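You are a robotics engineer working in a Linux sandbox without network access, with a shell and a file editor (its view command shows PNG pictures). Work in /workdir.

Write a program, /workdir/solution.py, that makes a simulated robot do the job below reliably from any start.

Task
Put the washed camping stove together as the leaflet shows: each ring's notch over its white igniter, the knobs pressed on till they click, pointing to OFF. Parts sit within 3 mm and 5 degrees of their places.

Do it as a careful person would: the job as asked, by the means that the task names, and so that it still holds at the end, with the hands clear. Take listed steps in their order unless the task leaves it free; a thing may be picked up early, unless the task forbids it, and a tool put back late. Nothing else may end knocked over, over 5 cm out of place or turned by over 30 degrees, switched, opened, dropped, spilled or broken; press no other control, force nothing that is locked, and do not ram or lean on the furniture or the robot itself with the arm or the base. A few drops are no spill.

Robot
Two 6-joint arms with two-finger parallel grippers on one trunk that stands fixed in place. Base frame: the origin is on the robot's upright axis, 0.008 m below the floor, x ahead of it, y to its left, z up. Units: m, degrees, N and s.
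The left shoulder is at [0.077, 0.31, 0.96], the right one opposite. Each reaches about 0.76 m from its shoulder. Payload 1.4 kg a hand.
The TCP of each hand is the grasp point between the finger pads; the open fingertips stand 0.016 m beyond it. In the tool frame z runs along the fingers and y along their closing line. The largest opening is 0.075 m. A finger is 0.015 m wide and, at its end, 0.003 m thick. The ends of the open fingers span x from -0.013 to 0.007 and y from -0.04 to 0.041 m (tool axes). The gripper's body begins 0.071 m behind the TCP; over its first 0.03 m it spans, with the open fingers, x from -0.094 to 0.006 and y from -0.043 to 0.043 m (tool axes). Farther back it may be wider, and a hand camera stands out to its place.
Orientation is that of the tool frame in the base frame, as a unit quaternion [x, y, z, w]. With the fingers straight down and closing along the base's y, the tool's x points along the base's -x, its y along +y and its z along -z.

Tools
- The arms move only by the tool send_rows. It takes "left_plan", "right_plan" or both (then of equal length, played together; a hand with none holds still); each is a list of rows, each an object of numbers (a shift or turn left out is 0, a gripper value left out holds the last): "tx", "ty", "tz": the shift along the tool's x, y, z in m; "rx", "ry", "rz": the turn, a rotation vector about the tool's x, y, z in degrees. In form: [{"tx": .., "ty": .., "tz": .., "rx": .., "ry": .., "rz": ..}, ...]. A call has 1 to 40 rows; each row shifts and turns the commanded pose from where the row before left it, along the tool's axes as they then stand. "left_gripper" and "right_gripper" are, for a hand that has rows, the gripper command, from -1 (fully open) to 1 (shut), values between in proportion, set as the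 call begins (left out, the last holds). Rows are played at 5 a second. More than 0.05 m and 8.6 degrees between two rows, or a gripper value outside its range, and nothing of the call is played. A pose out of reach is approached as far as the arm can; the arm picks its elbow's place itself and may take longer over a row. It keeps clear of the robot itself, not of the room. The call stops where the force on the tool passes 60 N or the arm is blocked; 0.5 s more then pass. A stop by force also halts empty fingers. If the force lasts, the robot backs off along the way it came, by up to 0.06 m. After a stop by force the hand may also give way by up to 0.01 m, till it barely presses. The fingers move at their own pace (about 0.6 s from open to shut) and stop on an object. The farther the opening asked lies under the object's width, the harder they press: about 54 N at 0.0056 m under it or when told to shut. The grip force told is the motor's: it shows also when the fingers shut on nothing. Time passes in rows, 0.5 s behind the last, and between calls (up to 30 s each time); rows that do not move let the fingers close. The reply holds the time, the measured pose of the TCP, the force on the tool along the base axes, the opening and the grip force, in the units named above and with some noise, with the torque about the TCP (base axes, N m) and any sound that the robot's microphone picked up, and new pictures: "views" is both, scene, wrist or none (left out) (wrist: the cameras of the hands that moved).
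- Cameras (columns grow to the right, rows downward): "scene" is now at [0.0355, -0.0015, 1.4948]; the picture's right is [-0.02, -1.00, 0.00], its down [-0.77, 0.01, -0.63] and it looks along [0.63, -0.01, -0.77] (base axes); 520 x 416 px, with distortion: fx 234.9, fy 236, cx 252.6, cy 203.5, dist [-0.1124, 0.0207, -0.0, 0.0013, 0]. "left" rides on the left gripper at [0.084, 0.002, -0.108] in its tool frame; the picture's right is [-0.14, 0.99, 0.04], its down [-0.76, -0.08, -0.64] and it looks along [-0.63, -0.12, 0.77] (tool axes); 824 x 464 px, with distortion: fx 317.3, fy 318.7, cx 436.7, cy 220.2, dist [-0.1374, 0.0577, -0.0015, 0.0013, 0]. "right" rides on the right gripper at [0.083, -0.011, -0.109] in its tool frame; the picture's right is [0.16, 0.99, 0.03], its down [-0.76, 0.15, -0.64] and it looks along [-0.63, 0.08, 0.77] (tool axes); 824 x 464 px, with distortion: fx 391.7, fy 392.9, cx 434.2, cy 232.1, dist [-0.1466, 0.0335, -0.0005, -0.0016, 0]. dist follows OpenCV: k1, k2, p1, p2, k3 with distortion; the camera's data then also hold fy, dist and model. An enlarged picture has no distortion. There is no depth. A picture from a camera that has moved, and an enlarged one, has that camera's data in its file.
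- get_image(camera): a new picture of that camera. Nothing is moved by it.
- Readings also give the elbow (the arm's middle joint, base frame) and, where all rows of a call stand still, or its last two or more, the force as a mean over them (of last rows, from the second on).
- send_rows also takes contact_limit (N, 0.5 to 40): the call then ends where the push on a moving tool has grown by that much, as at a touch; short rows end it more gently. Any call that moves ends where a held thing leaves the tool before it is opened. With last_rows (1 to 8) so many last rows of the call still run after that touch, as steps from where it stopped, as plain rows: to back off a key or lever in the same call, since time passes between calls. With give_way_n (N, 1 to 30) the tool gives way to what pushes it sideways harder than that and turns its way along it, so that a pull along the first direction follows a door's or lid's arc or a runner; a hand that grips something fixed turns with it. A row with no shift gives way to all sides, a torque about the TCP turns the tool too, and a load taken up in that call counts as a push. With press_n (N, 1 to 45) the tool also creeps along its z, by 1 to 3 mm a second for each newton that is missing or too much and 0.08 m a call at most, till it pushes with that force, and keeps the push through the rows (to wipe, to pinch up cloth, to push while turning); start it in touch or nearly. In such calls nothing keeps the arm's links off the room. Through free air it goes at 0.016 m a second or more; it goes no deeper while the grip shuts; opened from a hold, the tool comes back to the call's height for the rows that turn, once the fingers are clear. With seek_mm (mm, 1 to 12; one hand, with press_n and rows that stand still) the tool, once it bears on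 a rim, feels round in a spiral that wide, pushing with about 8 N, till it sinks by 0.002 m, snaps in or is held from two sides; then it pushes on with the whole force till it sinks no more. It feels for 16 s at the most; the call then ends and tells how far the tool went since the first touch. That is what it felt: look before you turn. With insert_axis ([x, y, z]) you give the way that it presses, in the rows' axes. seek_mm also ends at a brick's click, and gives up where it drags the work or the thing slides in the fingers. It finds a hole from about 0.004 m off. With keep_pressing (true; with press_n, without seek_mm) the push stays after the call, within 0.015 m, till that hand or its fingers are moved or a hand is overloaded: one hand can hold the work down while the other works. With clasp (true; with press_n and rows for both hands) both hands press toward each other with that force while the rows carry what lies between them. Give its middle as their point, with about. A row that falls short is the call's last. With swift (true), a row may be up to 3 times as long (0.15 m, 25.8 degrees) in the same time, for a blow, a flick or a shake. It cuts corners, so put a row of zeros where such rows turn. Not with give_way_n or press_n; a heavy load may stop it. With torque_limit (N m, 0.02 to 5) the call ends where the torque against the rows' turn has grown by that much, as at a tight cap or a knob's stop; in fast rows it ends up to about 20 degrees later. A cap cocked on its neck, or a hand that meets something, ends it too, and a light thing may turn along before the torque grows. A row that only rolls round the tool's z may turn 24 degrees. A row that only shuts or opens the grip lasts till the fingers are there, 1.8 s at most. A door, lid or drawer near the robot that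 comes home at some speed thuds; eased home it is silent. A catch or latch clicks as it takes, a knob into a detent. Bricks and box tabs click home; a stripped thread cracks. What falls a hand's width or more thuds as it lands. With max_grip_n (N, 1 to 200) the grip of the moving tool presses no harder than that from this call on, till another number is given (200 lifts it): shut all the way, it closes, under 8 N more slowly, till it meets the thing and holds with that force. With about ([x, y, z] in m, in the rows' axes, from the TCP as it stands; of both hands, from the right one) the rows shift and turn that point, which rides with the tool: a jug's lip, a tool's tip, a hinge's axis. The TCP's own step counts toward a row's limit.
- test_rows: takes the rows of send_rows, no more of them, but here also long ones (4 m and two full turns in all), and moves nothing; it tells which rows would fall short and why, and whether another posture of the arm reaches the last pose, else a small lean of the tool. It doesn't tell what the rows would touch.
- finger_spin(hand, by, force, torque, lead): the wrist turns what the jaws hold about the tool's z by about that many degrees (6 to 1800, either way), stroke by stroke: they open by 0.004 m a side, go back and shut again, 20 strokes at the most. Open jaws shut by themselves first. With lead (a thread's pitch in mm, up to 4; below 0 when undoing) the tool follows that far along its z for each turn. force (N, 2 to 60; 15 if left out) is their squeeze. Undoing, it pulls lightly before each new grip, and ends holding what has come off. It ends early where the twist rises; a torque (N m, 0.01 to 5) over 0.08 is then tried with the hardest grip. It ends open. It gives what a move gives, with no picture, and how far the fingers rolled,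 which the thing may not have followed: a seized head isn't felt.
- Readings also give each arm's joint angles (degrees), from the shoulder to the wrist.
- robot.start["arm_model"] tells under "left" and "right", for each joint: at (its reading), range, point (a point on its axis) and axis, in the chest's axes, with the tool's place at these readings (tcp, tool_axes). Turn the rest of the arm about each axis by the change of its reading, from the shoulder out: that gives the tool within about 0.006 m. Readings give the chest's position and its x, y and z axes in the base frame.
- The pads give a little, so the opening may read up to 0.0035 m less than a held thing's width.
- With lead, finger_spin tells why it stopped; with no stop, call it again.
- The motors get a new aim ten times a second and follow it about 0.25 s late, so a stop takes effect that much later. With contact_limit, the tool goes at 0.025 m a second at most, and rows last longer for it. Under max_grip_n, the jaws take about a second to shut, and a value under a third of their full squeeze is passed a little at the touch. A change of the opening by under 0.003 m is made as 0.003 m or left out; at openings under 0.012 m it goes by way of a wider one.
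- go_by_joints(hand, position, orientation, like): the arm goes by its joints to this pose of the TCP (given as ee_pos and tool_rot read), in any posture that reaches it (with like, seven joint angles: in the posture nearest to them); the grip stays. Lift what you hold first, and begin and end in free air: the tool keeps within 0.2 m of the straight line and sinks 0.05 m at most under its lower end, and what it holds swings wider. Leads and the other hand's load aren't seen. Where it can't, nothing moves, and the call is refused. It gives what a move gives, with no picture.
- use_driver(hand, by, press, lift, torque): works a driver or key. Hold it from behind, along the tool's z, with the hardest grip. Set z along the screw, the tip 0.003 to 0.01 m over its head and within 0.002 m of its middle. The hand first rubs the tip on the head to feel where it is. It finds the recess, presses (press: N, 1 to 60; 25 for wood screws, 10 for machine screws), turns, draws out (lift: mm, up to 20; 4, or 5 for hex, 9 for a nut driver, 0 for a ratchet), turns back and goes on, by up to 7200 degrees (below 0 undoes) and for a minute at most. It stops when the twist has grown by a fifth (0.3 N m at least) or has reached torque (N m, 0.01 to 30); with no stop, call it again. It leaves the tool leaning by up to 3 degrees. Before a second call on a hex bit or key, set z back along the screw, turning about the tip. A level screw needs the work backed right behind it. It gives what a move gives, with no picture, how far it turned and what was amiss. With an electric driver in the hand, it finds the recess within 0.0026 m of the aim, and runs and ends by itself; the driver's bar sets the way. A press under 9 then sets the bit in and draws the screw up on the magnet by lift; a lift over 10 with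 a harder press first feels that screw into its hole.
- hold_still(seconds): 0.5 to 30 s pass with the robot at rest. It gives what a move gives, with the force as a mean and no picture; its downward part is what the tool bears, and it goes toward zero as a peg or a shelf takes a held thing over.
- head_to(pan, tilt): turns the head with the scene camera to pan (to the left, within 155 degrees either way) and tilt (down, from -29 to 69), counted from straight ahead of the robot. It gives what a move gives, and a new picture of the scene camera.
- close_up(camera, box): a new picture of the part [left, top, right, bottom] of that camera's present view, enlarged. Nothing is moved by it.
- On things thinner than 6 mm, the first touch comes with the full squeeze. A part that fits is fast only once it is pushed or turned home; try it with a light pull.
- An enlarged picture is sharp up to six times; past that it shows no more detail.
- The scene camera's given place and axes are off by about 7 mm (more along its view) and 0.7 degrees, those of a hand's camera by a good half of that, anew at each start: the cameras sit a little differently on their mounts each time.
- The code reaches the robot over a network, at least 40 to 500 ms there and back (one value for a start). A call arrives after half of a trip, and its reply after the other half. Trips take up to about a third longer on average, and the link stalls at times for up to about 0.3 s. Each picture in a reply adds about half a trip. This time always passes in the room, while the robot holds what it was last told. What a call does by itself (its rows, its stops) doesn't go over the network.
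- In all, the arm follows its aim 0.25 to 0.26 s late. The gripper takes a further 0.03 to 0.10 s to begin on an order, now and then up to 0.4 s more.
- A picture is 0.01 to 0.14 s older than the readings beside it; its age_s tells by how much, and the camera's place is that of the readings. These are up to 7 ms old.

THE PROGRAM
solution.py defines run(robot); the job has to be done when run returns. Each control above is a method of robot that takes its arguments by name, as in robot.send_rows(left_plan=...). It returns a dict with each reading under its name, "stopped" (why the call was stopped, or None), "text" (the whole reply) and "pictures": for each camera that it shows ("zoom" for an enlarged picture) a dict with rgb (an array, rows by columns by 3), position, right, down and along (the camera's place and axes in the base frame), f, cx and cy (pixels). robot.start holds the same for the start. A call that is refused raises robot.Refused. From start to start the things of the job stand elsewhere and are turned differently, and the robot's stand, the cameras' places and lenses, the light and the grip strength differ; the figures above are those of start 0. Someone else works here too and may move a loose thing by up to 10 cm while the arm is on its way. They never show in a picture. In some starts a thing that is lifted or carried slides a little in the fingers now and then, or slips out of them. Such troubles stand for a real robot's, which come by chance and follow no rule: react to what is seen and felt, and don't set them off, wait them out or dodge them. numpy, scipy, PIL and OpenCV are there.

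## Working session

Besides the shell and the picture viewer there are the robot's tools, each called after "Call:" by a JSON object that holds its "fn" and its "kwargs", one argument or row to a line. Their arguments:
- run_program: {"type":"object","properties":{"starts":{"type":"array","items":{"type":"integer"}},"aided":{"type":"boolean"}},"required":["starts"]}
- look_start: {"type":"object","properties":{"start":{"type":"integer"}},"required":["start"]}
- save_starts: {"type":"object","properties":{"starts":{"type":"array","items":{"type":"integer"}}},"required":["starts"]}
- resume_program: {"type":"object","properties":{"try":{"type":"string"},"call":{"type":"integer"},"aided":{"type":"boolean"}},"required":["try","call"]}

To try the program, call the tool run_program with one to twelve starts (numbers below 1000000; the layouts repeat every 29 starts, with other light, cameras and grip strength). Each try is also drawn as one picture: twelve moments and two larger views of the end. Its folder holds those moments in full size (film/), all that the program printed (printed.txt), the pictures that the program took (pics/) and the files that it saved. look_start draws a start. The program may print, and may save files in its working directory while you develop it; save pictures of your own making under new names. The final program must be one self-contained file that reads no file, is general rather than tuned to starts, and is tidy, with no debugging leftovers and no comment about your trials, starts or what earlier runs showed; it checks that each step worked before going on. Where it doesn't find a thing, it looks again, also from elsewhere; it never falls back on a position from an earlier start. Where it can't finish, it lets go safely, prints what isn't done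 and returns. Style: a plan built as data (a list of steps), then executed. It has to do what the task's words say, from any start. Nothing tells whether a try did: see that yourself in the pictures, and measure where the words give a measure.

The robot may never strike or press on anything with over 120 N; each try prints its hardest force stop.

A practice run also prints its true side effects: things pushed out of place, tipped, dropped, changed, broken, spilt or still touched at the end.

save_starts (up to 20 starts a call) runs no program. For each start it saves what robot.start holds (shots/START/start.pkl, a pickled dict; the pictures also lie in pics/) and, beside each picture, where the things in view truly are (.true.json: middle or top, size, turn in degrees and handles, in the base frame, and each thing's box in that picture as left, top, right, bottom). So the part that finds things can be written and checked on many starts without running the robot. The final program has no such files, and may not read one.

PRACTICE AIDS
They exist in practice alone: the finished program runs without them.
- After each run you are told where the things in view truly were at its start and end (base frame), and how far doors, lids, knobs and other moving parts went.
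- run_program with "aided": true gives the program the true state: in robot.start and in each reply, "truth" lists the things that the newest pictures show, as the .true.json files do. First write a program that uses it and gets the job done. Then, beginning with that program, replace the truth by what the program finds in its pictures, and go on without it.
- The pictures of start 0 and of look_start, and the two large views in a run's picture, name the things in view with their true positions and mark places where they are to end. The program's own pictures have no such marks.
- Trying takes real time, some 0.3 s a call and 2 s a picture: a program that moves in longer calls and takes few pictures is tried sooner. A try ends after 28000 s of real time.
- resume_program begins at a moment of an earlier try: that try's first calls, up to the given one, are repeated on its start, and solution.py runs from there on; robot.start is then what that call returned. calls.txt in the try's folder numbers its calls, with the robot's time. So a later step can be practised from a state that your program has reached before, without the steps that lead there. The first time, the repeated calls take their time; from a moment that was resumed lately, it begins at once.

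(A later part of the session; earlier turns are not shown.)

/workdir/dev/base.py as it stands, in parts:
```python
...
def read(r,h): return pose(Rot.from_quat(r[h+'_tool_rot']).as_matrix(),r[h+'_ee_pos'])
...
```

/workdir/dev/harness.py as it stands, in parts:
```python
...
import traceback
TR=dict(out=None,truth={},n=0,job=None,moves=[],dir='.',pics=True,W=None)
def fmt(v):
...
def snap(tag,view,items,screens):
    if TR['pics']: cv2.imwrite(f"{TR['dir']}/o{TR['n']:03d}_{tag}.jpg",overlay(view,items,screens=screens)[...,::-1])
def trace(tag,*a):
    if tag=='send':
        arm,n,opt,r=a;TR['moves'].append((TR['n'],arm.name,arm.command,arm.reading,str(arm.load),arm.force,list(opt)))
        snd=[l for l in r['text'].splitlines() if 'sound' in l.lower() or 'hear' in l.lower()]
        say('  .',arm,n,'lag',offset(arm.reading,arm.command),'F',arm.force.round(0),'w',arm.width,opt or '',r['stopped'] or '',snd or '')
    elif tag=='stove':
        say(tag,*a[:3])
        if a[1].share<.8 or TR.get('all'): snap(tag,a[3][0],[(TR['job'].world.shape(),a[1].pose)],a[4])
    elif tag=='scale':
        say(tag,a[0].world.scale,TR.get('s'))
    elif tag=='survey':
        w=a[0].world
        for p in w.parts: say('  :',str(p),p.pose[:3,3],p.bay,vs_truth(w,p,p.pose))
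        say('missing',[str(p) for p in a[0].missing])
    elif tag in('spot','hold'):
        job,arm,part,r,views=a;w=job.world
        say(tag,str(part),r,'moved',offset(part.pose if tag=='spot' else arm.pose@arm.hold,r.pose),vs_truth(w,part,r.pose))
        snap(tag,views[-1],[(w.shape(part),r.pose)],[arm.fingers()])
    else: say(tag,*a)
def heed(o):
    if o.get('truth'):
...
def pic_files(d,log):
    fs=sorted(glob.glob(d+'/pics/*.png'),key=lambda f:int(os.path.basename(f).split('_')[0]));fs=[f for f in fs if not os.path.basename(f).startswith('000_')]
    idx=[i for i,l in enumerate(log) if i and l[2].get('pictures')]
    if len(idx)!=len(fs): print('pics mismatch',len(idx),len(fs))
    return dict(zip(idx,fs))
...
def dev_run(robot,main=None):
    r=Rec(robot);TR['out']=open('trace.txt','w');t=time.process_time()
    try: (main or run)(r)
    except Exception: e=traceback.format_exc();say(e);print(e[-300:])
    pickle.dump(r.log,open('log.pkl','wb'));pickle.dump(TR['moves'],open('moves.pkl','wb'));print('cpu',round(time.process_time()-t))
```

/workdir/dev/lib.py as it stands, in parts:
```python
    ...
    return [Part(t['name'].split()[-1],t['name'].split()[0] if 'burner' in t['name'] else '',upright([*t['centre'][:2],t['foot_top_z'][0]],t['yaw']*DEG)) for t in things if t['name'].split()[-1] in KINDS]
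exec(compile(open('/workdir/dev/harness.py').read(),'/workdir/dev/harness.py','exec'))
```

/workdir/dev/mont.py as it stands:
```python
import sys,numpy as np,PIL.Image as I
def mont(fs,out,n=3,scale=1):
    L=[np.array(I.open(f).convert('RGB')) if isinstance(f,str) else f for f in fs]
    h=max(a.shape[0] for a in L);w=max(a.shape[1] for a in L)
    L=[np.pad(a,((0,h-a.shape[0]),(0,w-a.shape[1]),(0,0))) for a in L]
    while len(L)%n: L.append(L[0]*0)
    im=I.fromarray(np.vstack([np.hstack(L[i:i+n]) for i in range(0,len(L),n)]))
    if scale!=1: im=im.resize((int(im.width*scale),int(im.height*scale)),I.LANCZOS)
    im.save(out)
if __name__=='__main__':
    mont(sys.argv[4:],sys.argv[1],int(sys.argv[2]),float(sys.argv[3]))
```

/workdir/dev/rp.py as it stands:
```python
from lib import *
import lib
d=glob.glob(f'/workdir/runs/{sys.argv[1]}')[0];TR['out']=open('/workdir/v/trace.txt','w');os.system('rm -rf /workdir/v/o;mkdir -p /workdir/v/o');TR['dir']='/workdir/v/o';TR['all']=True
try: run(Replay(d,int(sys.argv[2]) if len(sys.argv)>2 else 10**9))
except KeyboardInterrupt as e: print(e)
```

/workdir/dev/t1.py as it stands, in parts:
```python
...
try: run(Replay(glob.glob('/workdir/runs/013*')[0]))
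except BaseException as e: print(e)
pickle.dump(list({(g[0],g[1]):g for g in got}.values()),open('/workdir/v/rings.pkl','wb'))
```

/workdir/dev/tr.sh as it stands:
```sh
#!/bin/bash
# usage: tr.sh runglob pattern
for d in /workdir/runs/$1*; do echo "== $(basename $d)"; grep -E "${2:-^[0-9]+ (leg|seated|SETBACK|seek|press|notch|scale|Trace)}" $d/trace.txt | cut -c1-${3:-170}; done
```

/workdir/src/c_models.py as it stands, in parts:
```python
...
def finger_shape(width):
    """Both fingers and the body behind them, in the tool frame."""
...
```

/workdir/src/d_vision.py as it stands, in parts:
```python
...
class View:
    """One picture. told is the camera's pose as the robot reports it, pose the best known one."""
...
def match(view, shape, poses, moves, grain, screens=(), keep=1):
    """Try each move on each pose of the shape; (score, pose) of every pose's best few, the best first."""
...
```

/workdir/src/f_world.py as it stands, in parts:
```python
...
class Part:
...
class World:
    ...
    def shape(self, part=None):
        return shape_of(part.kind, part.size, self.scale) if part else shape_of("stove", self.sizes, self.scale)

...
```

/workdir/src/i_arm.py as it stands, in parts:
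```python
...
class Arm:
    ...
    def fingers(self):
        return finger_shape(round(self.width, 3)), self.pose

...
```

```bash
cd /workdir && dev/tr.sh 014 | head -40; awk '/leg knob/{f=1} f' runs/014*/trace.txt | grep -v -E 'stove|surprise|still|  :' | cut -c1-200 | head -90
```

```text
== 014_start25
38 scale 1.024 1.025
50 notch -16 [sh 0.95 q 0.88 n 130] [sh 0.97 q 0.90 n 132]
51 leg medium ring 0 left lean 10 w 47.1 open 59 head 150 from [0.31 0.27] to [0.54 0.38] last True
78 seated medium ring (0.8 -0.2 -0.3 -0.0 0.0 0.3) True
78 leg small ring 1 left lean 10 w 38.9 open 51 head -30 from [ 0.35 -0.01] to [0.55 0.23] last True
107 seated small ring (0.2 0.1 -0.1 0.2 -0.0 -0.2) True
107 leg large ring 2 right lean 10 w 55.3 open 67 head -150 from [ 0.44 -0.31] to [ 0.33 -0.03] last False
126 leg large ring 2 left lean 27 w 55.3 open 67 head 60 from [ 0.34 -0.03] to [0.56 0.07] last True
154 seated large ring (0.2 0.3 -0.1 0.0 0.1 -0.2) True
160 leg small cap 1 left lean 15 w 43.0 open 55 head -0 from [0.3  0.37] to [0.55 0.23] last True
191 seated small cap (0.4 -0.6 -1.1 -0.1 0.1 -0.0) True
191 leg large cap 2 left lean 27 w 59.4 open 71 head -0 from [0.33 0.08] to [0.56 0.07] last True
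213 seated large cap (0.7 0.6 -0.8 0.4 0.0 0.0) True
213 leg medium cap 0 left lean 20 w 51.2 open 63 head -0 from [ 0.37 -0.16] to [0.54 0.38] last True
237 seated medium cap (-0.1 0.8 -0.9 -0.1 0.3 -0.0) True
243 leg support 0 left lean 10 w 7.7 open 20 head -0 from [0.39 0.61] to [0.54 0.38] last True
266 seek time_s: 388.3
269 seated support (0.7 0.1 0.3 0.0 0.0 -0.0) True
269 leg support 1 left lean 34 w 7.7 open 20 head -0 from [0.65 0.57] to [0.55 0.23] last True
298 seated support (-0.7 -0.4 0.3 0.0 0.0 -0.1) True
298 leg support 2 right lean 34 w 7.7 open 20 head -0 from [ 0.65 -0.15] to [0.56 0.07] last True
324 seated support (0.2 1.0 -0.3 -0.0 0.3 -0.2) True
330 leg knob 0 left lean 10 w 36.9 open 49 head 180 from [0.3  0.43] to [0.42 0.38] last True
365 press time_s: 513.5
368 seated knob (0.1 0.3 -2.1 0.1 -1.2 2.3) False
368 leg knob 0 left lean 10 w 11.7 open 24 head 90 from [0.42 0.38] to [0.42 0.38] last True
369 SETBACK the left arm was stopped: stopped in row 15 (left hand): the held thing left the tool; the commanded pose is now the measured one
376 leg knob 1 left lean 10 w 36.9 open 49 head 165 from [ 0.32 -0.11] to [0.43 0.22] last True
404 seek time_s: 583.8
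405 press time_s: 586.1
408 seated knob (-0.3 0.7 0.7 0.1 -0.2 13.0) False
408 leg knob 1 left lean 10 w 11.7 open 24 head 90 from [0.43 0.22] to [0.43 0.22] last True
410 SETBACK the knob is not where it was
470 SETBACK not in sight: knob
527 Traceback (most recent call last):
330 leg knob 0 left lean 10 w 36.9 open 49 head 180 from [0.3  0.43] to [0.42 0.38] last True
331   . L 24 lag (-1.0 -1.6 -2.9 -0.1 0.4 -0.6) F [0. 0. 1.] w 0.0487 {'left_gripper': -0.30350740189048}  
332 spot knob [sh 0.86 q 0.84 n 52] moved (-0.3 -3.0 -0.3 -0.5 1.9 -2.2) truth-est [-0.3  1.8  1.7] yaw 1.7 tilt 0/2.0
333   . L 3 lag (0.5 -0.4 -1.7 0.3 0.5 -0.7) F [-0.  0.  0.] w 0.0487   
334   . L 1 lag (0.4 0.9 -0.9 0.3 0.2 -0.5) F [-1. -0.  1.] w 0.0487   
335   . L 2 lag (-2.1 -0.2 -2.6 0.2 0.4 -0.2) F [1. 0. 0.] w 0.0487   
335 down (3.1 0.1 4.8 0.1 -0.2 -0.5)
336   . L 1 lag (-3.2 0.0 -3.5 0.1 0.5 0.1) F [1. 1. 4.] w 0.0487   
336 down (1.1 -0.2 0.9 0.1 -0.1 -0.3)
337   . L 1 lag (-4.1 0.2 -4.8 0.1 0.6 0.4) F [-0. -1.  4.] w 0.0487   
337 down (0.9 -0.1 0.7 0.1 -0.1 -0.2)
338   . L 1 lag (-5.0 0.1 -6.3 0.2 0.7 0.5) F [ 1. -1.  5.] w 0.0487   
338 down (0.9 0.1 0.7 -0.2 -0.2 -0.1)
339   . L 1 lag (-5.9 -0.1 -7.6 0.3 1.0 0.5) F [-0. -1.  7.] w 0.0487   
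339 down (0.9 0.2 0.5 -0.1 -0.2 -0.1)
340 spot knob [sh 0.90 q 0.84 n 56] moved (-0.5 1.1 -0.0 -0.2 0.6 -1.3) truth-est [0.1 0.7 1.7] yaw 3.0 tilt 0/2.7
341   . L 1 lag (-6.8 0.8 -8.2 0.2 1.6 -0.2) F [-1. -3.  6.] w 0.0487   
342   . L 1 lag (-7.1 0.8 -9.0 0.2 1.6 -0.2) F [-0. -2.  6.] w 0.0487   
343   . L 1 lag (-10.6 -0.8 -8.6 -0.0 2.2 0.0) F [ 1. -1.  9.] w 0.0359 {'left_gripper': 1.0}  
343 width 0.0359 0.03688
344   . L 2 lag (-1.3 3.3 1.0 0.8 0.3 -0.1) F [-0.  0. -1.] w 0.0359   
345   . L 28 lag (-0.9 -0.9 -4.2 0.5 0.7 0.1) F [-0. -0. -0.] w 0.0359   
347 hold knob [sh 0.91 q 0.87 n 53] moved (0.2 -0.4 0.6 -0.2 -1.4 0.2) truth-est [ 0.8 -1.9  0.3] yaw 3.8 tilt 1/2.2
348   . L 3 lag (1.0 -0.2 -1.6 0.6 -0.0 -0.1) F [-0.  0.  1.] w 0.0359   
349   . L 1 lag (-0.1 -0.5 0.2 0.6 -0.2 -0.2) F [-0.  0.  0.] w 0.0359   
350   . L 1 lag (-0.7 -0.4 0.9 0.6 -0.1 -0.3) F [1. 1. 0.] w 0.0359   
352 hold knob [sh 0.90 q 0.84 n 52] moved (0.1 -0.0 0.2 0.7 -0.3 -0.1) truth-est [ 1.3 -1.4 -0.5] yaw 3.0 tilt 3/0.8
353   . L 1 lag (0.8 0.1 1.3 0.4 -0.2 -0.4) F [-0.  0. -1.] w 0.0359   
354   . L 1 lag (-0.5 0.4 0.1 0.2 0.1 -0.2) F [-1. -1.  0.] w 0.0359   
355   . L 1 lag (-1.6 -0.3 -1.4 0.1 0.3 -0.1) F [1. 0. 1.] w 0.0359   
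356   . L 1 lag (-2.0 -0.7 -2.4 0.1 0.5 0.0) F [-1.  0.  1.] w 0.0359   
358 hold knob [sh 0.91 q 0.86 n 53] moved (0.0 -0.0 0.1 0.3 -0.1 -0.1) truth-est [ 1.6 -2.  -0.2] yaw 3.2 tilt 3/0.5
359   . L 1 lag (-1.3 -0.8 -3.1 0.0 0.5 -0.0) F [ 2. -0.  0.] w 0.0359   
359 down (-0.2 -0.1 12.1 -0.0 0.1 0.1)
360   . L 1 lag (-2.0 -0.3 -3.8 0.0 0.5 -0.1) F [1. 1. 0.] w 0.0359   
360 down (0.6 0.1 8.7 -0.0 0.1 0.1)
361   . L 1 lag (-1.4 -2.0 -4.4 -0.0 0.3 -0.3) F [-2. -1.  0.] w 0.0359   
361 down (-0.4 1.1 5.3 0.1 0.1 0.1)
362   . L 1 lag (-1.8 -1.7 -4.6 -0.1 0.4 -0.4) F [-1.  1.  1.] w 0.0359   
362 down (0.1 1.1 1.5 0.1 -0.0 0.3)
363   . L 1 lag (-1.7 -2.8 -5.7 -0.3 0.5 -0.5) F [-0. -0.  2.] w 0.0359   
363 down (-0.1 1.1 1.1 0.2 -0.1 0.1)
364   . L 1 lag (-1.9 -3.3 -6.6 -0.4 0.6 -0.6) F [-1.  0.  2.] w 0.0359   
364 down (0.2 0.5 0.5 0.2 -0.1 0.1)
365   . L 8 lag (-2.2 -3.9 -1.6 -0.4 0.6 -0.3) F [-8.  0. 27.] w 0.0359 {'press_n': 40, 'insert_axis': [0.1648271374420524, -0.04294322468255015, 0.9853871798519213]}  ['heard: snap']
365 press time_s: 513.5
left_ee_pos: [0.4207, 0.3845, 0.8136]
left_tool_rot: [0.729, -0.677, -0.072, -0.063]
left_ft_force: [-8.5, 0.2, 26.6]
left_mean force: [-4.07, 0.24, 16.12]
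left_ft_torque: [0.07, -0.56, 0.16]
left_width: 0.0359
left_grip_force: 59.6
left_joint angles: [-14.9, 30.5, 0.0, 103.8, 44.0, 100.9, 79.2]
left_elbow: [0.2092, 0.3399, 1.1879]
right_ee_pos: [0.1469, -0.5348, 1.0189]
right_tool_rot: [0.575, 0.818, 0.002, -0.001]
right_ft_force: [-0.4, -0.4, -0.5]
right_mean force: [0.15, -0.41, 0.05]
right_ft_torque: [0.03, -0.01, 0.01]
right_width: 0.0199
right_grip_force: 0.0
right_joint angles: [-69.8, 5.5, 0.0, 89.9, 84.7, 89.9, 0.4]
right_elbow: [0.0759, -0.343, 1.2228]
left joints allow a turn about the tool's z of: [210.0, -30.0]
chest position: [-0.0005, -0.0003, 0.96]
chest axes: [[1.0, 0.0, 0.0006], [0.0, 1.0, 0.0003], [-0.0006, -0.0003, 1.0]]
head pan, tilt: [4.9, 56.0]
heard: snap (0.8 0.3 -4.5 0.1 -0.2 -0.3)
366   . L 1 lag (0.3 -0.8 -4.1 -0.1 -0.1 -0.1) F [0. 0. 0.] w 0.0489 {'left_gripper': -0.30350740189048}  
367   . L 4 lag (-0.5 -0.1 30.1 -0.0 0.2 0.0) F [-4.  0.  9.] w 0.0487   
368 spot knob [sh 0.64 q 0.50 n 40] moved (0.1 0.3 -2.1 0.1 -1.2 2.3) truth-est [ 0.8 -0.7  1.2] yaw 0.7 tilt 0/1.2
368 seated knob (0.1 0.3 -2.1 0.1 -1.2 2.3) False
368 leg knob 0 left lean 10 w 11.7 open 24 head 90 from [0.42 0.38] to [0.42 0.38] last True
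369   . L 16 lag (-23.9 -5.8 41.5 -0.3 3.8 -1.0) F [-0.  1. -0.] w 0.0237 {'left_gripper': 0.3685559894013479} stopped in row 15 (left hand): the held thing left the tool; the commanded pose is now th
369 SETBACK the left arm was stopped: stopped in row 15 (left hand): the held thing left the tool; the commanded pose is now the measured one
370   . L 1 lag (0.0 0.3 -0.1 -0.0 -0.1 0.1) F [0. 0. 0.] w 0.0336 {'left_gripper': 0.10133333333333328}  
371   . L 4 lag (3.8 0.6 3.9 0.2 -1.0 0.0) F [-1. -0. -1.] w 0.0336   
372   . L 19 lag (0.4 1.6 -2.8 0.2 -0.7 0.2) F [ 0. -1. -0.] w 0.0336   
376 missing []
376 leg knob 1 left lean 10 w 36.9 open 49 head 165 from [ 0.32 -0.11] to [0.43 0.22] last True
377   . L 47 lag (-46.1 -58.7 -57.7 -0.9 -0.3 -13.4) F [-3.  4.  0.] w 0.0487 {'left_gripper': -0.30350740189048}  
378   . L 47 lag (1.8 -1.3 -4.0 -0.0 -0.5 -0.5) F [-1.  2.  0.] w 0.0487 {'left_gripper': -0.30350740189048}  
379 spot knob [sh 0.88 q 0.84 n 52] moved (-2.1 -0.9 0.2 1.3 1.5 -1.8) truth-est [1.1 1.4 1.3] yaw 1.8 tilt 0/2.0
380   . L 3 lag (0.6 -0.4 -4.4 0.4 -0.6 -0.4) F [ 1. -2. -1.] w 0.0487   
381   . L 1 lag (0.5 1.5 -4.8 0.6 -0.5 -0.4) F [ 0. -0.  0.] w 0.0487   
382   . L 1 lag (2.4 -0.0 -2.1 0.2 -0.7 -0.1) F [-3.  3. -1.] w 0.0487   
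383   . L 1 lag (2.2 0.5 -1.4 0.2 -0.6 -0.0) F [ 2. -2.  0.] w 0.0487   
384   . L 2 lag (2.6 1.3 -5.9 0.3 -0.6 -0.3) F [-0.  0.  1.] w 0.0487   
384 down (-0.6 -0.9 7.7 -0.1 -0.0 0.2)
```

View /workdir/runs/014_start25/film.png

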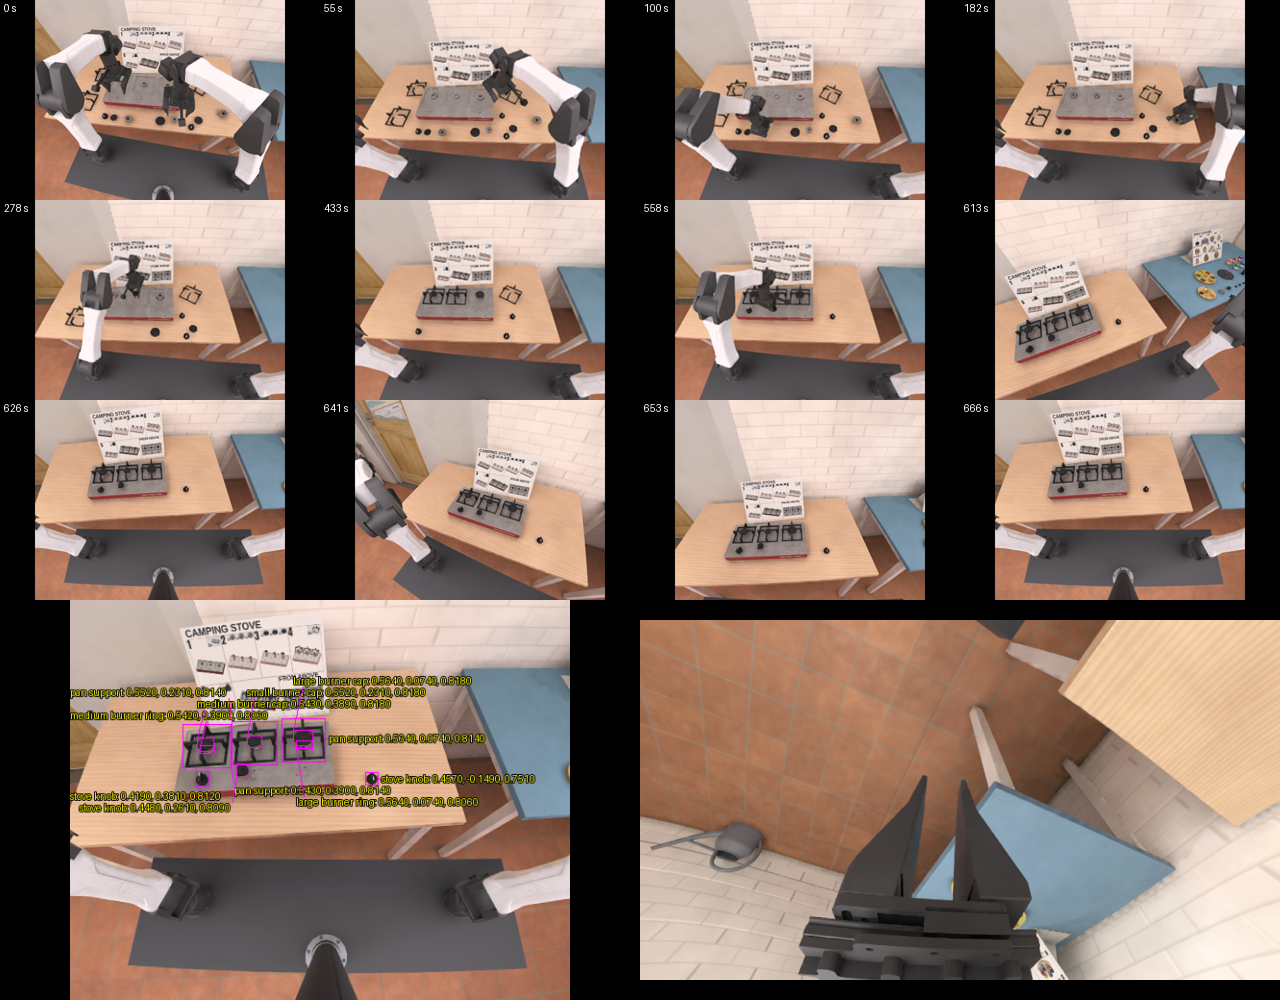

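```bash
cd /workdir && cat > dev/tx.py <<'E'
import pickle,sys,glob,re
L=pickle.load(open(glob.glob(f'/workdir/runs/{sys.argv[1]}*')[0]+'/log.pkl','rb'))
for i in map(int,sys.argv[2:]):
    n,k,o=L[i];h='left' if 'left_plan' in k else 'right'
    p=k.get(h+'_plan',[]);tot=[round(sum(r.get(a,0) for r in p)*1e3,1) for a in('tx','ty','tz')]
    print(i,n,len(p),tot,{a:b for a,b in k.items() if 'plan' not in a and a!='insert_axis'},' | '.join(l.replace(h+'_','') for l in o['text'].splitlines() if not re.match(r'(chest|head|(left|right)_(tool_rot|ft_torque|elbow|joint|grip)|(left|right) joints|'+('right' if h=='left' else 'left')+'_)',l)))
E
python dev/tx.py 014 264 265 266 267 268 364 365 366 367 369 403 404 405 406 407 409; awk '$1>=384 && $1<412' runs/014*/trace.txt | grep -E '^[0-9]+ (down|hold|spot|width)' | cut -c1-160;  awk '$1>=255 && $1<268' runs/014*/trace.txt | grep -E '^[0-9]+ (down|hold|spot|width)' | cut -c1-160; grep -i 'stopped' runs/014*/trace.txt | cut -c1-300
```

```text
264 send_rows 1 [3.1, -0.3, 2.7] {} time_s: 370.5 | ee_pos: [0.5021, 0.3892, 0.8447] | ft_force: [0.0, 0.8, 0.2] | width: 0.0078
265 send_rows 1 [2.9, -0.2, 2.5] {} time_s: 371.3 | ee_pos: [0.5021, 0.3887, 0.8445] | ft_force: [0.4, 0.9, 2.1] | width: 0.0078
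266 send_rows 8 [0.0, 0.0, 0.0] {'press_n': 8, 'seek_mm': 4} time_s: 388.3 | ee_pos: [0.5008, 0.3867, 0.8405] | ft_force: [0.2, 0.9, 7.8] | mean force: [-1.5, -0.49, 6.03] | width: 0.0078 | the left tool went since the first touch: [-0.0024, -0.0008, -0.003]
267 send_rows 1 [0.0, 0.0, 0.0] {'left_gripper': 0.47510262460614994} time_s: 389.3 | ee_pos: [0.5078, 0.3859, 0.8307] | ft_force: [1.1, 0.7, 0.8] | mean force: [-0.18, 0.65, 3.17] | width: 0.0197
268 send_rows 4 [-6.1, 0.5, -29.4] {} time_s: 390.7 | ee_pos: [0.5059, 0.3839, 0.8493] | ft_force: [-0.8, 0.6, -0.4] | width: 0.0197
364 send_rows 1 [1.4, -0.1, 1.3] {} time_s: 511.2 | ee_pos: [0.4204, 0.3839, 0.8186] | ft_force: [-1.0, 0.2, 2.1] | width: 0.0359
365 send_rows 8 [0.0, 0.0, 0.0] {'press_n': 40} time_s: 513.5 | ee_pos: [0.4207, 0.3845, 0.8136] | ft_force: [-8.5, 0.2, 26.6] | mean force: [-4.07, 0.24, 16.12] | width: 0.0359 | heard: snap
366 send_rows 1 [0.0, 0.0, 0.0] {'left_gripper': -0.30350740189048} time_s: 515.1 | ee_pos: [0.4204, 0.3853, 0.8177] | ft_force: [0.0, 0.1, 0.2] | mean force: [0.57, 0.01, 0.39] | width: 0.0489
367 send_rows 4 [-5.7, 0.2, -29.5] {} time_s: 516.5 | ee_pos: [0.4212, 0.3846, 0.8135] | ft_force: [-4.1, 0.4, 9.2] | width: 0.0487
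369 send_rows 16 [0.3, 1.6, -16.4] {'left_gripper': 0.3685559894013479} time_s: 520.8 | ee_pos: [0.441, 0.3894, 0.818] | ft_force: [-0.1, 0.6, -0.3] | width: 0.0237 | stopped in row 15 (left hand): the held thing left the tool; the commanded pose is now the measured one
403 send_rows 1 [-0.4, 0.1, 4.1] {} time_s: 567.0 | ee_pos: [0.4317, 0.2214, 0.8278] | ft_force: [0.1, 0.3, 6.1] | width: 0.0342
404 send_rows 8 [0.0, 0.0, 0.0] {'press_n': 8, 'seek_mm': 4} time_s: 583.8 | ee_pos: [0.4315, 0.2204, 0.8273] | ft_force: [-1.3, 0.6, 10.7] | mean force: [-1.71, 0.91, 8.92] | width: 0.034 | the left tool went since the first touch: [0.0001, 0.0003, 0.0]
405 send_rows 8 [0.0, 0.0, 0.0] {'press_n': 40} time_s: 586.1 | ee_pos: [0.431, 0.2207, 0.8216] | ft_force: [-5.1, 1.9, 31.3] | mean force: [-3.47, 1.57, 23.78] | width: 0.034
406 send_rows 1 [0.0, 0.0, 0.0] {'left_gripper': -0.30350740189048} time_s: 587.0 | ee_pos: [0.4363, 0.2202, 0.8142] | ft_force: [-0.6, 1.4, 4.6] | mean force: [-4.65, 2.33, 27.33] | width: 0.0491 | stops so far: 1, the hardest at 92 N | stopped in row 1 (left hand): the force on the tool passed its limit at 92 N (the readings are from after the stop); the commanded pose is now the measured one
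407 send_rows 4 [-4.6, -0.8, -29.6] {} time_s: 588.5 | ee_pos: [0.4339, 0.2214, 0.8351] | ft_force: [-1.1, 0.3, -0.5] | width: 0.0491 | stops so far: 1, the hardest at 92 N
409 send_rows 13 [0.6, 5.9, -18.8] {'left_gripper': 0.3685559894013479} time_s: 592.1 | ee_pos: [0.4301, 0.2222, 0.8603] | ft_force: [0.4, -0.5, -0.1] | width: 0.0338 | stops so far: 1, the hardest at 92 N
384 down (-0.6 -0.9 7.7 -0.1 -0.0 0.2)
385 down (0.4 -1.2 0.6 -0.4 -0.3 -0.1)
386 spot knob [sh 0.90 q 0.81 n 55] moved (-0.2 0.1 -0.2 0.2 0.0 0.5) truth-est [1.3 1.4 1.4] yaw 1.3 tilt 0/2.1
388 width 0.0342 0.03688
392 hold knob [sh 0.87 q 0.84 n 46] moved (0.0 -0.1 0.4 0.2 -1.6 -0.2) truth-est [ 0.2 -1.4  1. ] yaw 1.8 tilt 3/0.6
399 hold knob [sh 0.87 q 0.83 n 46] moved (0.1 -0.0 0.0 0.1 -0.3 -0.2) truth-est [ 1.1 -1.7  0. ] yaw 2.3 tilt 3/0.4
400 down (-0.7 0.7 11.1 0.1 0.0 -0.2)
401 down (-0.4 -0.8 8.9 0.1 0.0 -0.3)
402 down (-0.2 -1.1 8.8 0.0 -0.1 -0.1)
403 down (-0.1 -0.5 8.5 -0.1 0.0 -0.1)
408 spot knob [sh 0.82 q 0.72 n 51] moved (-0.3 0.7 0.7 0.1 -0.2 13.0) truth-est [ 0.9 -0.7  0.5] yaw 0.0 tilt 0/0.2
410 spot knob [sh 0.25 q 0.13 n 18] moved (10.8 6.6 0.3 -0.2 0.5 -9.2) truth-est [-9.9 -4.5 24.1] yaw -50.8 tilt 3/0.3
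258 hold support [sh 0.89 q 0.82 n 126] moved (-0.1 -0.0 0.1 -0.0 0.1 -0.0) truth-est [ 0.3  0.5 -0.3] yaw -0.0 tilt 0/0.2
259 down (1.7 0.8 7.2 0.1 -0.3 0.1)
260 down (2.8 0.7 3.8 0.1 -0.9 0.1)
261 down (2.6 0.8 3.6 0.2 -0.9 0.1)
262 down (2.4 0.4 3.2 0.2 -0.7 -0.0)
263 down (2.4 0.5 3.3 0.2 -0.6 -0.1)
264 down (2.3 0.4 3.0 0.1 -0.6 -0.1)
265 down (2.2 0.4 2.8 0.2 -0.6 -0.1)
369   . L 16 lag (-23.9 -5.8 41.5 -0.3 3.8 -1.0) F [-0.  1. -0.] w 0.0237 {'left_gripper': 0.3685559894013479} stopped in row 15 (left hand): the held thing left the tool; the commanded pose is now the measured one 
369 SETBACK the left arm was stopped: stopped in row 15 (left hand): the held thing left the tool; the commanded pose is now the measured one
406   . L 1 lag (-5.3 0.5 7.4 0.3 0.7 0.1) F [-1.  1.  5.] w 0.0491 {'left_gripper': -0.30350740189048} stopped in row 1 (left hand): the force on the tool passed its limit at 92 N (the readings are from after the stop); the commanded pose is now the measured one 
```

```bash
cd /workdir && grep -E '^(51|330)   :|^[0-9]+ (spot|hold) (small|medium|large)? ?(cap|support)' runs/014*/trace.txt | cut -c1-150 | sed 's/truth-est//' | head -70; grep -E '^(330|376) still' runs/014*/trace.txt; d=runs/014_start25; python dev/mont.py v/a.png 2 1 $d/o347_hold.jpg $d/o358_hold.jpg $d/o392_hold.jpg $d/o399_hold.jpg
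```

```text
51   : support [ 0.65 -0.15  0.74] None  [ 0.3 -0.1 -0.5] yaw 0.2 tilt 0/0.1
51   : support [0.39 0.61 0.74] None  [ 0.4 -0.4  0.6] yaw -0.2 tilt 0/0.2
51   : support [0.65 0.57 0.74] None  [-1.  -0.9  1. ] yaw -0.4 tilt 0/0.1
51   : large cap [0.33 0.08 0.74] None  [-0.2 -0.3  2. ] yaw 0.0 tilt 0/0.3
51   : medium cap [ 0.37 -0.16  0.74] None  [-1.1  1.   1.9] yaw 0.0 tilt 0/0.3
51   : small cap [0.3  0.37 0.74] None  [-0.1 -1.4  1.9] yaw 0.0 tilt 0/0.4
51   : knob [ 0.46 -0.09  0.74] None  [-0.8  0.7  1.4] yaw 0.3 tilt 0/0.1
51   : knob [0.3  0.43 0.74] None  [-0.1 -1.1  1.4] yaw -0.5 tilt 0/0.1
51   : knob [ 0.32 -0.11  0.74] None  [-0.7  0.2  1.5] yaw 0.0 tilt 0/0.0
51   : small ring [ 0.35 -0.01  0.74] None  [0.1 0.2 1.1] yaw -0.1 tilt 0/0.1
51   : medium ring [0.31 0.27 0.74] None  [-0.1 -0.5  1.5] yaw -0.4 tilt 0/0.2
51   : large ring [ 0.44 -0.31  0.74] None  [-1.   1.3  1.1] yaw 0.4 tilt 0/0.1
162 spot small cap [sh 0.97 q 0.91 n 66] moved (-0.4 -2.3 1.0 0.2 -0.4 0.0)  [0.3 0.9 0.9] yaw 0.0 tilt 0/0.1
166 spot small cap [sh 0.90 q 0.82 n 61] moved (-0.3 0.1 0.6 0.1 -0.1 0.0)  [0.6 0.8 0.3] yaw 0.0 tilt 0/0.2
174 hold small cap [sh 0.96 q 0.94 n 50] moved (-0.5 0.1 0.7 -0.2 0.1 0.0)  [-0.6  0.1 -1.4] yaw 0.0 tilt 0/0.3
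181 hold small cap [sh 0.85 q 0.75 n 44] moved (-0.1 0.0 0.1 -0.0 0.1 0.0)  [-0.7 -0.5 -0.7] yaw 0.0 tilt 0/0.4
191 spot small cap [sh 0.97 q 0.89 n 66] moved (0.4 -0.6 -1.1 -0.1 0.1 -0.0)  [-0.5 -0.  -0.7] yaw 0.0 tilt 0/0.1
193 spot large cap [sh 0.99 q 0.90 n 67] moved (-0.1 -0.1 1.9 0.0 -0.4 0.0)  [-0.1 -0.2  0.1] yaw 0.0 tilt 0/0.1
197 spot large cap [sh 0.77 q 0.68 n 53] moved (-0.0 0.2 0.3 -0.0 0.2 -0.0)  [-0.1 -0.4 -0.3] yaw 0.0 tilt 0/0.1
202 hold large cap [sh 1.00 q 0.87 n 55] moved (0.1 0.0 0.3 -0.0 0.2 -0.1)  [-0.6  0.6 -1.4] yaw 0.0 tilt 1/0.9
206 hold large cap [sh 0.88 q 0.76 n 49] moved (-0.2 0.1 0.1 0.1 0.0 -0.1)  [-0.1 -0.2 -1.2] yaw 0.0 tilt 0/0.3
213 spot large cap [sh 0.82 q 0.71 n 56] moved (0.7 0.6 -0.8 0.4 0.0 0.0)  [ 0.1  0.2 -1. ] yaw 0.0 tilt 0/0.4
215 spot medium cap [sh 0.96 q 0.89 n 65] moved (-0.5 -0.7 1.3 -0.3 -0.3 0.0)  [-0.6  1.6  0.6] yaw 0.0 tilt 0/0.2
219 spot medium cap [sh 0.91 q 0.80 n 63] moved (-0.3 -0.1 0.1 0.4 0.1 -0.0)  [-0.3  1.8  0.5] yaw 0.0 tilt 0/0.2
224 hold medium cap [sh 0.96 q 0.90 n 50] moved (0.1 0.1 1.1 0.2 -0.1 0.0)  [-0.4 -0.3 -1.5] yaw 0.0 tilt 0/0.4
229 hold medium cap [sh 0.85 q 0.76 n 44] moved (-0.1 -0.0 0.1 -0.0 -0.0 0.0)  [ 0.  -0.7 -1.4] yaw 0.0 tilt 0/0.1
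237 spot medium cap [sh 0.97 q 0.85 n 66] moved (-0.1 0.8 -0.9 -0.1 0.3 -0.0)  [ 0.1  0.2 -0.9] yaw 0.0 tilt 0/0.3
245 spot support [sh 0.95 q 0.93 n 156] moved (0.3 -0.6 0.9 -0.1 0.0 -0.1)  [ 0.   0.2 -0.3] yaw -0.2 tilt 0/0.2
250 spot support [sh 0.97 q 0.93 n 160] moved (-0.2 -0.0 0.1 0.1 0.0 0.1)  [ 0.2  0.3 -0.4] yaw -0.3 tilt 0/0.2
254 hold support [sh 0.82 q 0.77 n 119] moved (-0.2 0.1 -0.3 -0.0 0.1 0.1)  [ 0.2  0.4 -0.8] yaw 0.2 tilt 2/1.9
258 hold support [sh 0.89 q 0.82 n 126] moved (-0.1 -0.0 0.1 -0.0 0.1 -0.0)  [ 0.3  0.5 -0.3] yaw -0.0 tilt 0/0.2
269 spot support [sh 0.87 q 0.81 n 140] moved (0.7 0.1 0.3 0.0 0.0 -0.0)  [ 0.2 -0.1 -1.1] yaw 0.0 tilt 0/0.0
271 spot support [sh 0.97 q 0.94 n 178] moved (0.6 -2.6 0.8 -0.1 0.0 -0.3)  [-0.7  1.7  0.1] yaw -0.1 tilt 0/0.1
280 spot support [sh 0.99 q 0.94 n 165] moved (-1.2 2.2 0.5 -0.0 -0.1 0.1)  [ 0.5 -0.5 -0.3] yaw -0.2 tilt 0/0.1
287 hold support [sh 0.86 q 0.79 n 141] moved (0.1 -0.2 0.4 -0.1 -0.0 0.1)  [ 0.5  0.2 -0.7] yaw -0.1 tilt 1/1.3
292 hold support [sh 0.86 q 0.78 n 140] moved (0.0 -0.0 0.1 0.0 -0.1 0.0)  [ 0.4  0.2 -1. ] yaw 0.2 tilt 0/0.2
298 spot support [sh 0.89 q 0.79 n 116] moved (-0.7 -0.4 0.3 0.0 0.0 -0.1)  [ 0.6 -0.2 -1. ] yaw 0.1 tilt 0/0.0
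301 spot support [sh 0.95 q 0.91 n 165] moved (2.9 0.9 -1.9 0.0 0.0 -0.1)  [-2.6 -1.   1.3] yaw 0.3 tilt 0/0.1
306 spot support [sh 0.99 q 0.94 n 171] moved (-0.4 0.8 0.4 0.1 0.0 0.1)  [-2.2 -1.8  0.9] yaw 0.2 tilt 0/0.1
311 hold support [sh 0.84 q 0.78 n 131] moved (0.0 0.1 0.2 0.0 -0.1 -0.1)  [ 0.2 -0.3 -0.9] yaw 0.2 tilt 4/3.6
317 hold support [sh 0.94 q 0.86 n 146] moved (0.0 -0.1 -0.1 -0.1 0.0 -0.0)  [-0.1 -0.4 -1. ] yaw -0.0 tilt 0/0.3
324 spot support [sh 0.77 q 0.67 n 97] moved (0.2 1.0 -0.3 -0.0 0.3 -0.2)  [ 0.5 -0.2 -0.5] yaw 0.2 tilt 0/0.3
330   : support [0.56 0.07 0.79] 2  [ 0.5 -0.2 -0.5] yaw 0.2 tilt 0/0.3
330   : support [0.55 0.38 0.79] 0  [ 0.2 -0.1 -1.1] yaw 0.0 tilt 0/0.0
330   : support [0.55 0.23 0.79] 1  [ 0.6 -0.2 -1. ] yaw 0.1 tilt 0/0.0
330   : large cap [0.56 0.07 0.81] 2  [ 0.1  0.2 -1. ] yaw 0.0 tilt 0/0.4
330   : medium cap [0.54 0.38 0.81] 0  [ 2.1 -1.8 -0.9] yaw 0.0 tilt 0/0.3
330   : small cap [0.55 0.22 0.81] 1  [-0.5 -0.  -0.7] yaw 0.0 tilt 0/0.1
330   : knob [0.3  0.43 0.74] None  [-0.1 -1.1  1.4] yaw -0.5 tilt 0/0.1
330   : knob [ 0.32 -0.11  0.74] None  [-0.7  0.2  1.5] yaw 0.0 tilt 0/0.0
330   : small ring [0.55 0.23 0.79] 1  [-0.3  0.3 -0.3] yaw 0.2 tilt 0/0.2
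330   : medium ring [0.55 0.38 0.79] 0  [ 0.2  0.2 -0.2] yaw -0.3 tilt 0/0.0
330   : large ring [0.56 0.07 0.79] 2  [ 0.7  0.5 -0.4] yaw 0.2 tilt 0/0.1
330   : knob [ 0.46 -0.15  0.74] None  [-1.2  0.7  1.4] yaw 0.0 tilt 0/0.1
330 still support [sh 0.77 q 0.72 n 115] (0.0 0.1 0.5 0.0 -0.2 0.1)
330 still support [sh 0.88 q 0.81 n 124] (0.7 0.5 -0.6 -0.0 -0.0 0.0)
330 still support [sh 0.90 q 0.83 n 124] (0.4 0.2 -0.1 0.1 0.0 0.1)
330 still large cap [sh 0.93 q 0.79 n 29] (0.2 0.8 -0.3 -0.0 0.2 0.0)
330 still medium cap [sh 0.97 q 0.87 n 22] (2.7 -0.6 -0.1 -0.1 0.1 0.0)
330 still small cap [sh 1.00 q 0.94 n 28] (0.0 0.7 -0.2 -0.1 0.1 -0.0)
330 still knob [sh 0.90 q 0.87 n 39] (0.7 0.7 -0.3 -0.1 0.0 0.1)
330 still knob [sh 0.89 q 0.86 n 43] (0.8 0.1 -0.3 0.0 0.0 0.3)
330 still knob [sh 0.91 q 0.88 n 39] (0.8 0.1 -0.3 0.0 0.1 -0.1)
376 still support [sh 0.77 q 0.72 n 115] (0.1 0.1 0.5 0.0 -0.2 0.1)
376 still support [sh 0.86 q 0.79 n 119] (1.0 0.6 -0.7 -0.0 0.0 -0.0)
376 still support [sh 0.90 q 0.82 n 122] (0.4 0.3 0.1 0.2 0.0 0.1)
376 still large cap [sh 0.90 q 0.78 n 27] (0.2 0.8 -0.3 -0.0 0.1 0.0)
376 still medium cap [sh 0.97 q 0.87 n 21] (2.8 -0.6 -0.2 -0.1 0.1 0.0)
376 still small cap [sh 1.00 q 0.94 n 28] (0.2 0.7 -0.2 -0.1 0.1 -0.0)
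376 still knob [sh 0.90 q 0.83 n 37] (2.2 1.6 -0.3 -0.1 0.0 0.7)
376 still knob [sh 0.89 q 0.86 n 43] (0.8 0.1 -0.3 0.0 0.0 0.2)
376 still knob [sh 0.91 q 0.89 n 39] (0.8 0.1 -0.3 0.0 0.1 -0.1)
```

View /workdir/v/a.png

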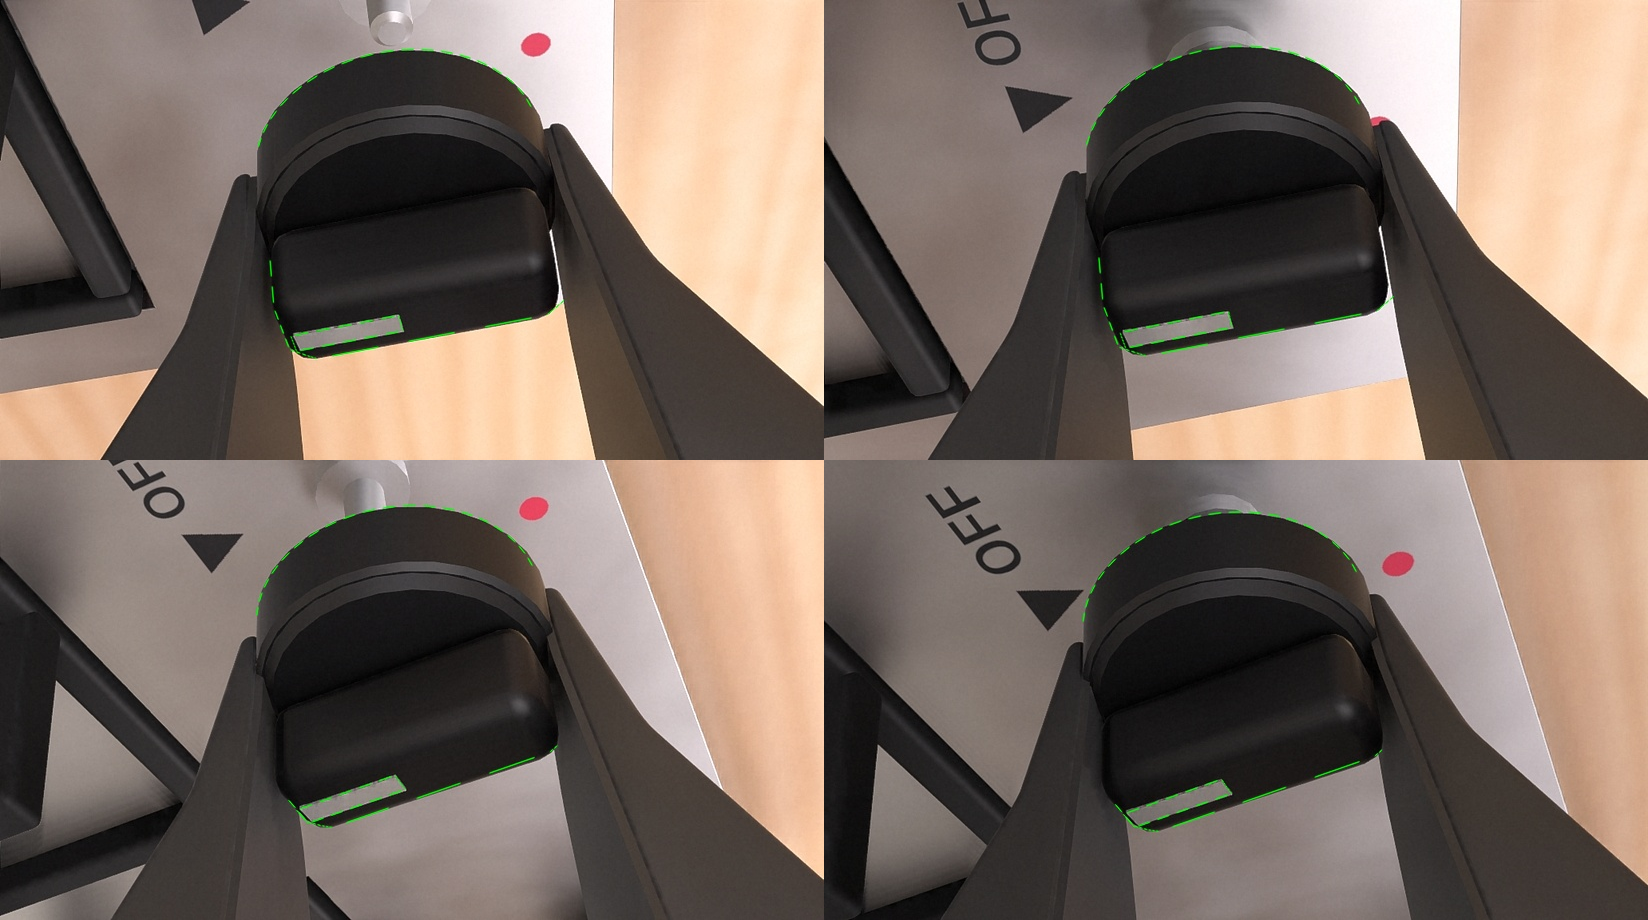

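```bash
cd /workdir && python - <<'E'
p='dev/harness.py';s=open(p).read()
s=s.replace("""        snap(tag,views[-1],[(w.shape(part),r.pose)],[arm.fingers()])
""","""        snap(tag,views[-1],[(w.shape(part),r.pose)],[arm.fingers()])
        TR['looks'].append(dict(n=TR['n'],tag=tag,kind=part.kind,size=part.size,view={k:v for k,v in views[-1].__dict__.items() if k not in('rgb','cache')},pose=r.pose,guess=part.pose,truth=TR['truth'],W=TR['W'],stove=w.stove,scale=w.scale,sizes=w.sizes,tool=arm.pose,width=arm.width,parts=[(p.kind,p.size,p.pose,p.bay) for p in w.parts if p is not part]))
""").replace("moves=[],","moves=[],looks=[],").replace("pickle.dump(TR['moves'],open('moves.pkl','wb'));","pickle.dump(TR['moves'],open('moves.pkl','wb'));pickle.dump(TR['looks'],open('looks.pkl','wb'));")
s+='''
def looks(pattern,want=lambda l:True):
    for d in sorted(glob.glob(f'/workdir/runs/{pattern}*')):
        if not os.path.exists(d+'/looks.pkl'): continue
        F=pic_files(d,pickle.load(open(d+'/log.pkl','rb')))
        for l in pickle.load(open(d+'/looks.pkl','rb')):
            if want(l):
                v=View.__new__(View);v.__dict__=dict(l['view'],rgb=np.array(PIL.Image.open(F[l['n']]).convert('RGB')),cache={});l['view']=v;l['run']=os.path.basename(d)
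                l['world']=World(l['stove'],l['scale'],l['sizes'],[Part(*p) for p in l['parts']]);l['part']=Part(l['kind'],l['size'],l['guess']);l['fingers']=(finger_shape(round(l['width'],3)),l['tool'])
                yield l
'''
open(p,'w').write(s)
p='dev/rp.py';s=open(p).read()
s=s.replace("except KeyboardInterrupt","except BaseException")+"if not os.path.exists(d+'/looks.pkl'): pickle.dump(TR['looks'],open(d+'/looks.pkl','wb'))\n"
open(p,'w').write(s)
E
cd dev; time python rp.py '014*' 412; cat > t4.py <<'E'
from lib import *
for l in looks('014',lambda l:l['kind']=='knob'):
    P=l['W']@inv(l['stove'])@l['pose'];t=min([t for t in l['truth'] if 'knob' in t['name']],key=lambda t:norm(t['centre']-P[:3,3]))
    print(l['n'],l['tag'],{k:v for k,v in t.items() if k not in('name','box','boxes')})
print([t for t in l['truth'] if t['name']=='camping stove'])
E
python t4.py | cut -c1-260
```

```text
the left arm was stopped: stopped in row 15 (left hand): the held thing left the tool; the commanded pose is now the measured one
the knob is not where it was
replay ends at 412 send_rows
332 spot {'centre': [0.298, 0.434, 0.751], 'size': [0.037, 0.037, 0.026], 'yaw': 113.0, 'tilt': 0, 'foot_top_z': [0.738, 0.764]}
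340 spot {'centre': [0.298, 0.434, 0.751], 'size': [0.037, 0.037, 0.026], 'yaw': 113.0, 'tilt': 0, 'foot_top_z': [0.738, 0.764]}
347 hold {'centre': [0.42, 0.381, 0.848], 'size': [0.037, 0.037, 0.026], 'yaw': -82.0, 'tilt': 1, 'foot_top_z': [0.835, 0.861]}
352 hold {'centre': [0.42, 0.38, 0.826], 'size': [0.037, 0.037, 0.026], 'yaw': -83.0, 'tilt': 3, 'foot_top_z': [0.812, 0.84]}
358 hold {'centre': [0.42, 0.38, 0.828], 'size': [0.037, 0.037, 0.026], 'yaw': -83.0, 'tilt': 3, 'foot_top_z': [0.814, 0.842]}
368 spot {'centre': [0.419, 0.381, 0.812], 'size': [0.037, 0.037, 0.026], 'yaw': -83.0, 'tilt': 0, 'foot_top_z': [0.8, 0.825]}
379 spot {'centre': [0.319, -0.109, 0.751], 'size': [0.037, 0.037, 0.026], 'yaw': 71.0, 'tilt': 0, 'foot_top_z': [0.738, 0.764]}
386 spot {'centre': [0.319, -0.109, 0.751], 'size': [0.037, 0.037, 0.026], 'yaw': 71.0, 'tilt': 0, 'foot_top_z': [0.738, 0.764]}
392 hold {'centre': [0.426, 0.218, 0.846], 'size': [0.037, 0.037, 0.026], 'yaw': -85.0, 'tilt': 3, 'foot_top_z': [0.832, 0.859]}
399 hold {'centre': [0.431, 0.222, 0.827], 'size': [0.037, 0.037, 0.026], 'yaw': -84.0, 'tilt': 3, 'foot_top_z': [0.813, 0.841]}
408 spot {'centre': [0.43, 0.223, 0.814], 'size': [0.037, 0.037, 0.026], 'yaw': -73.0, 'tilt': 0, 'foot_top_z': [0.801, 0.826]}
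410 spot {'centre': [0.43, 0.226, 0.838], 'size': [0.037, 0.037, 0.026], 'yaw': -133.0, 'tilt': 3, 'foot_top_z': [0.824, 0.852]}
[{'name': 'camping stove', 'centre': [0.529, 0.23, 0.776], 'size': [0.492, 0.268, 0.077], 'yaw': -86.0, 'tilt': 0, 'foot_top_z': [0.738, 0.815]}]
real	0m40.058s
user	0m39.608s
sys	0m0.397s
```

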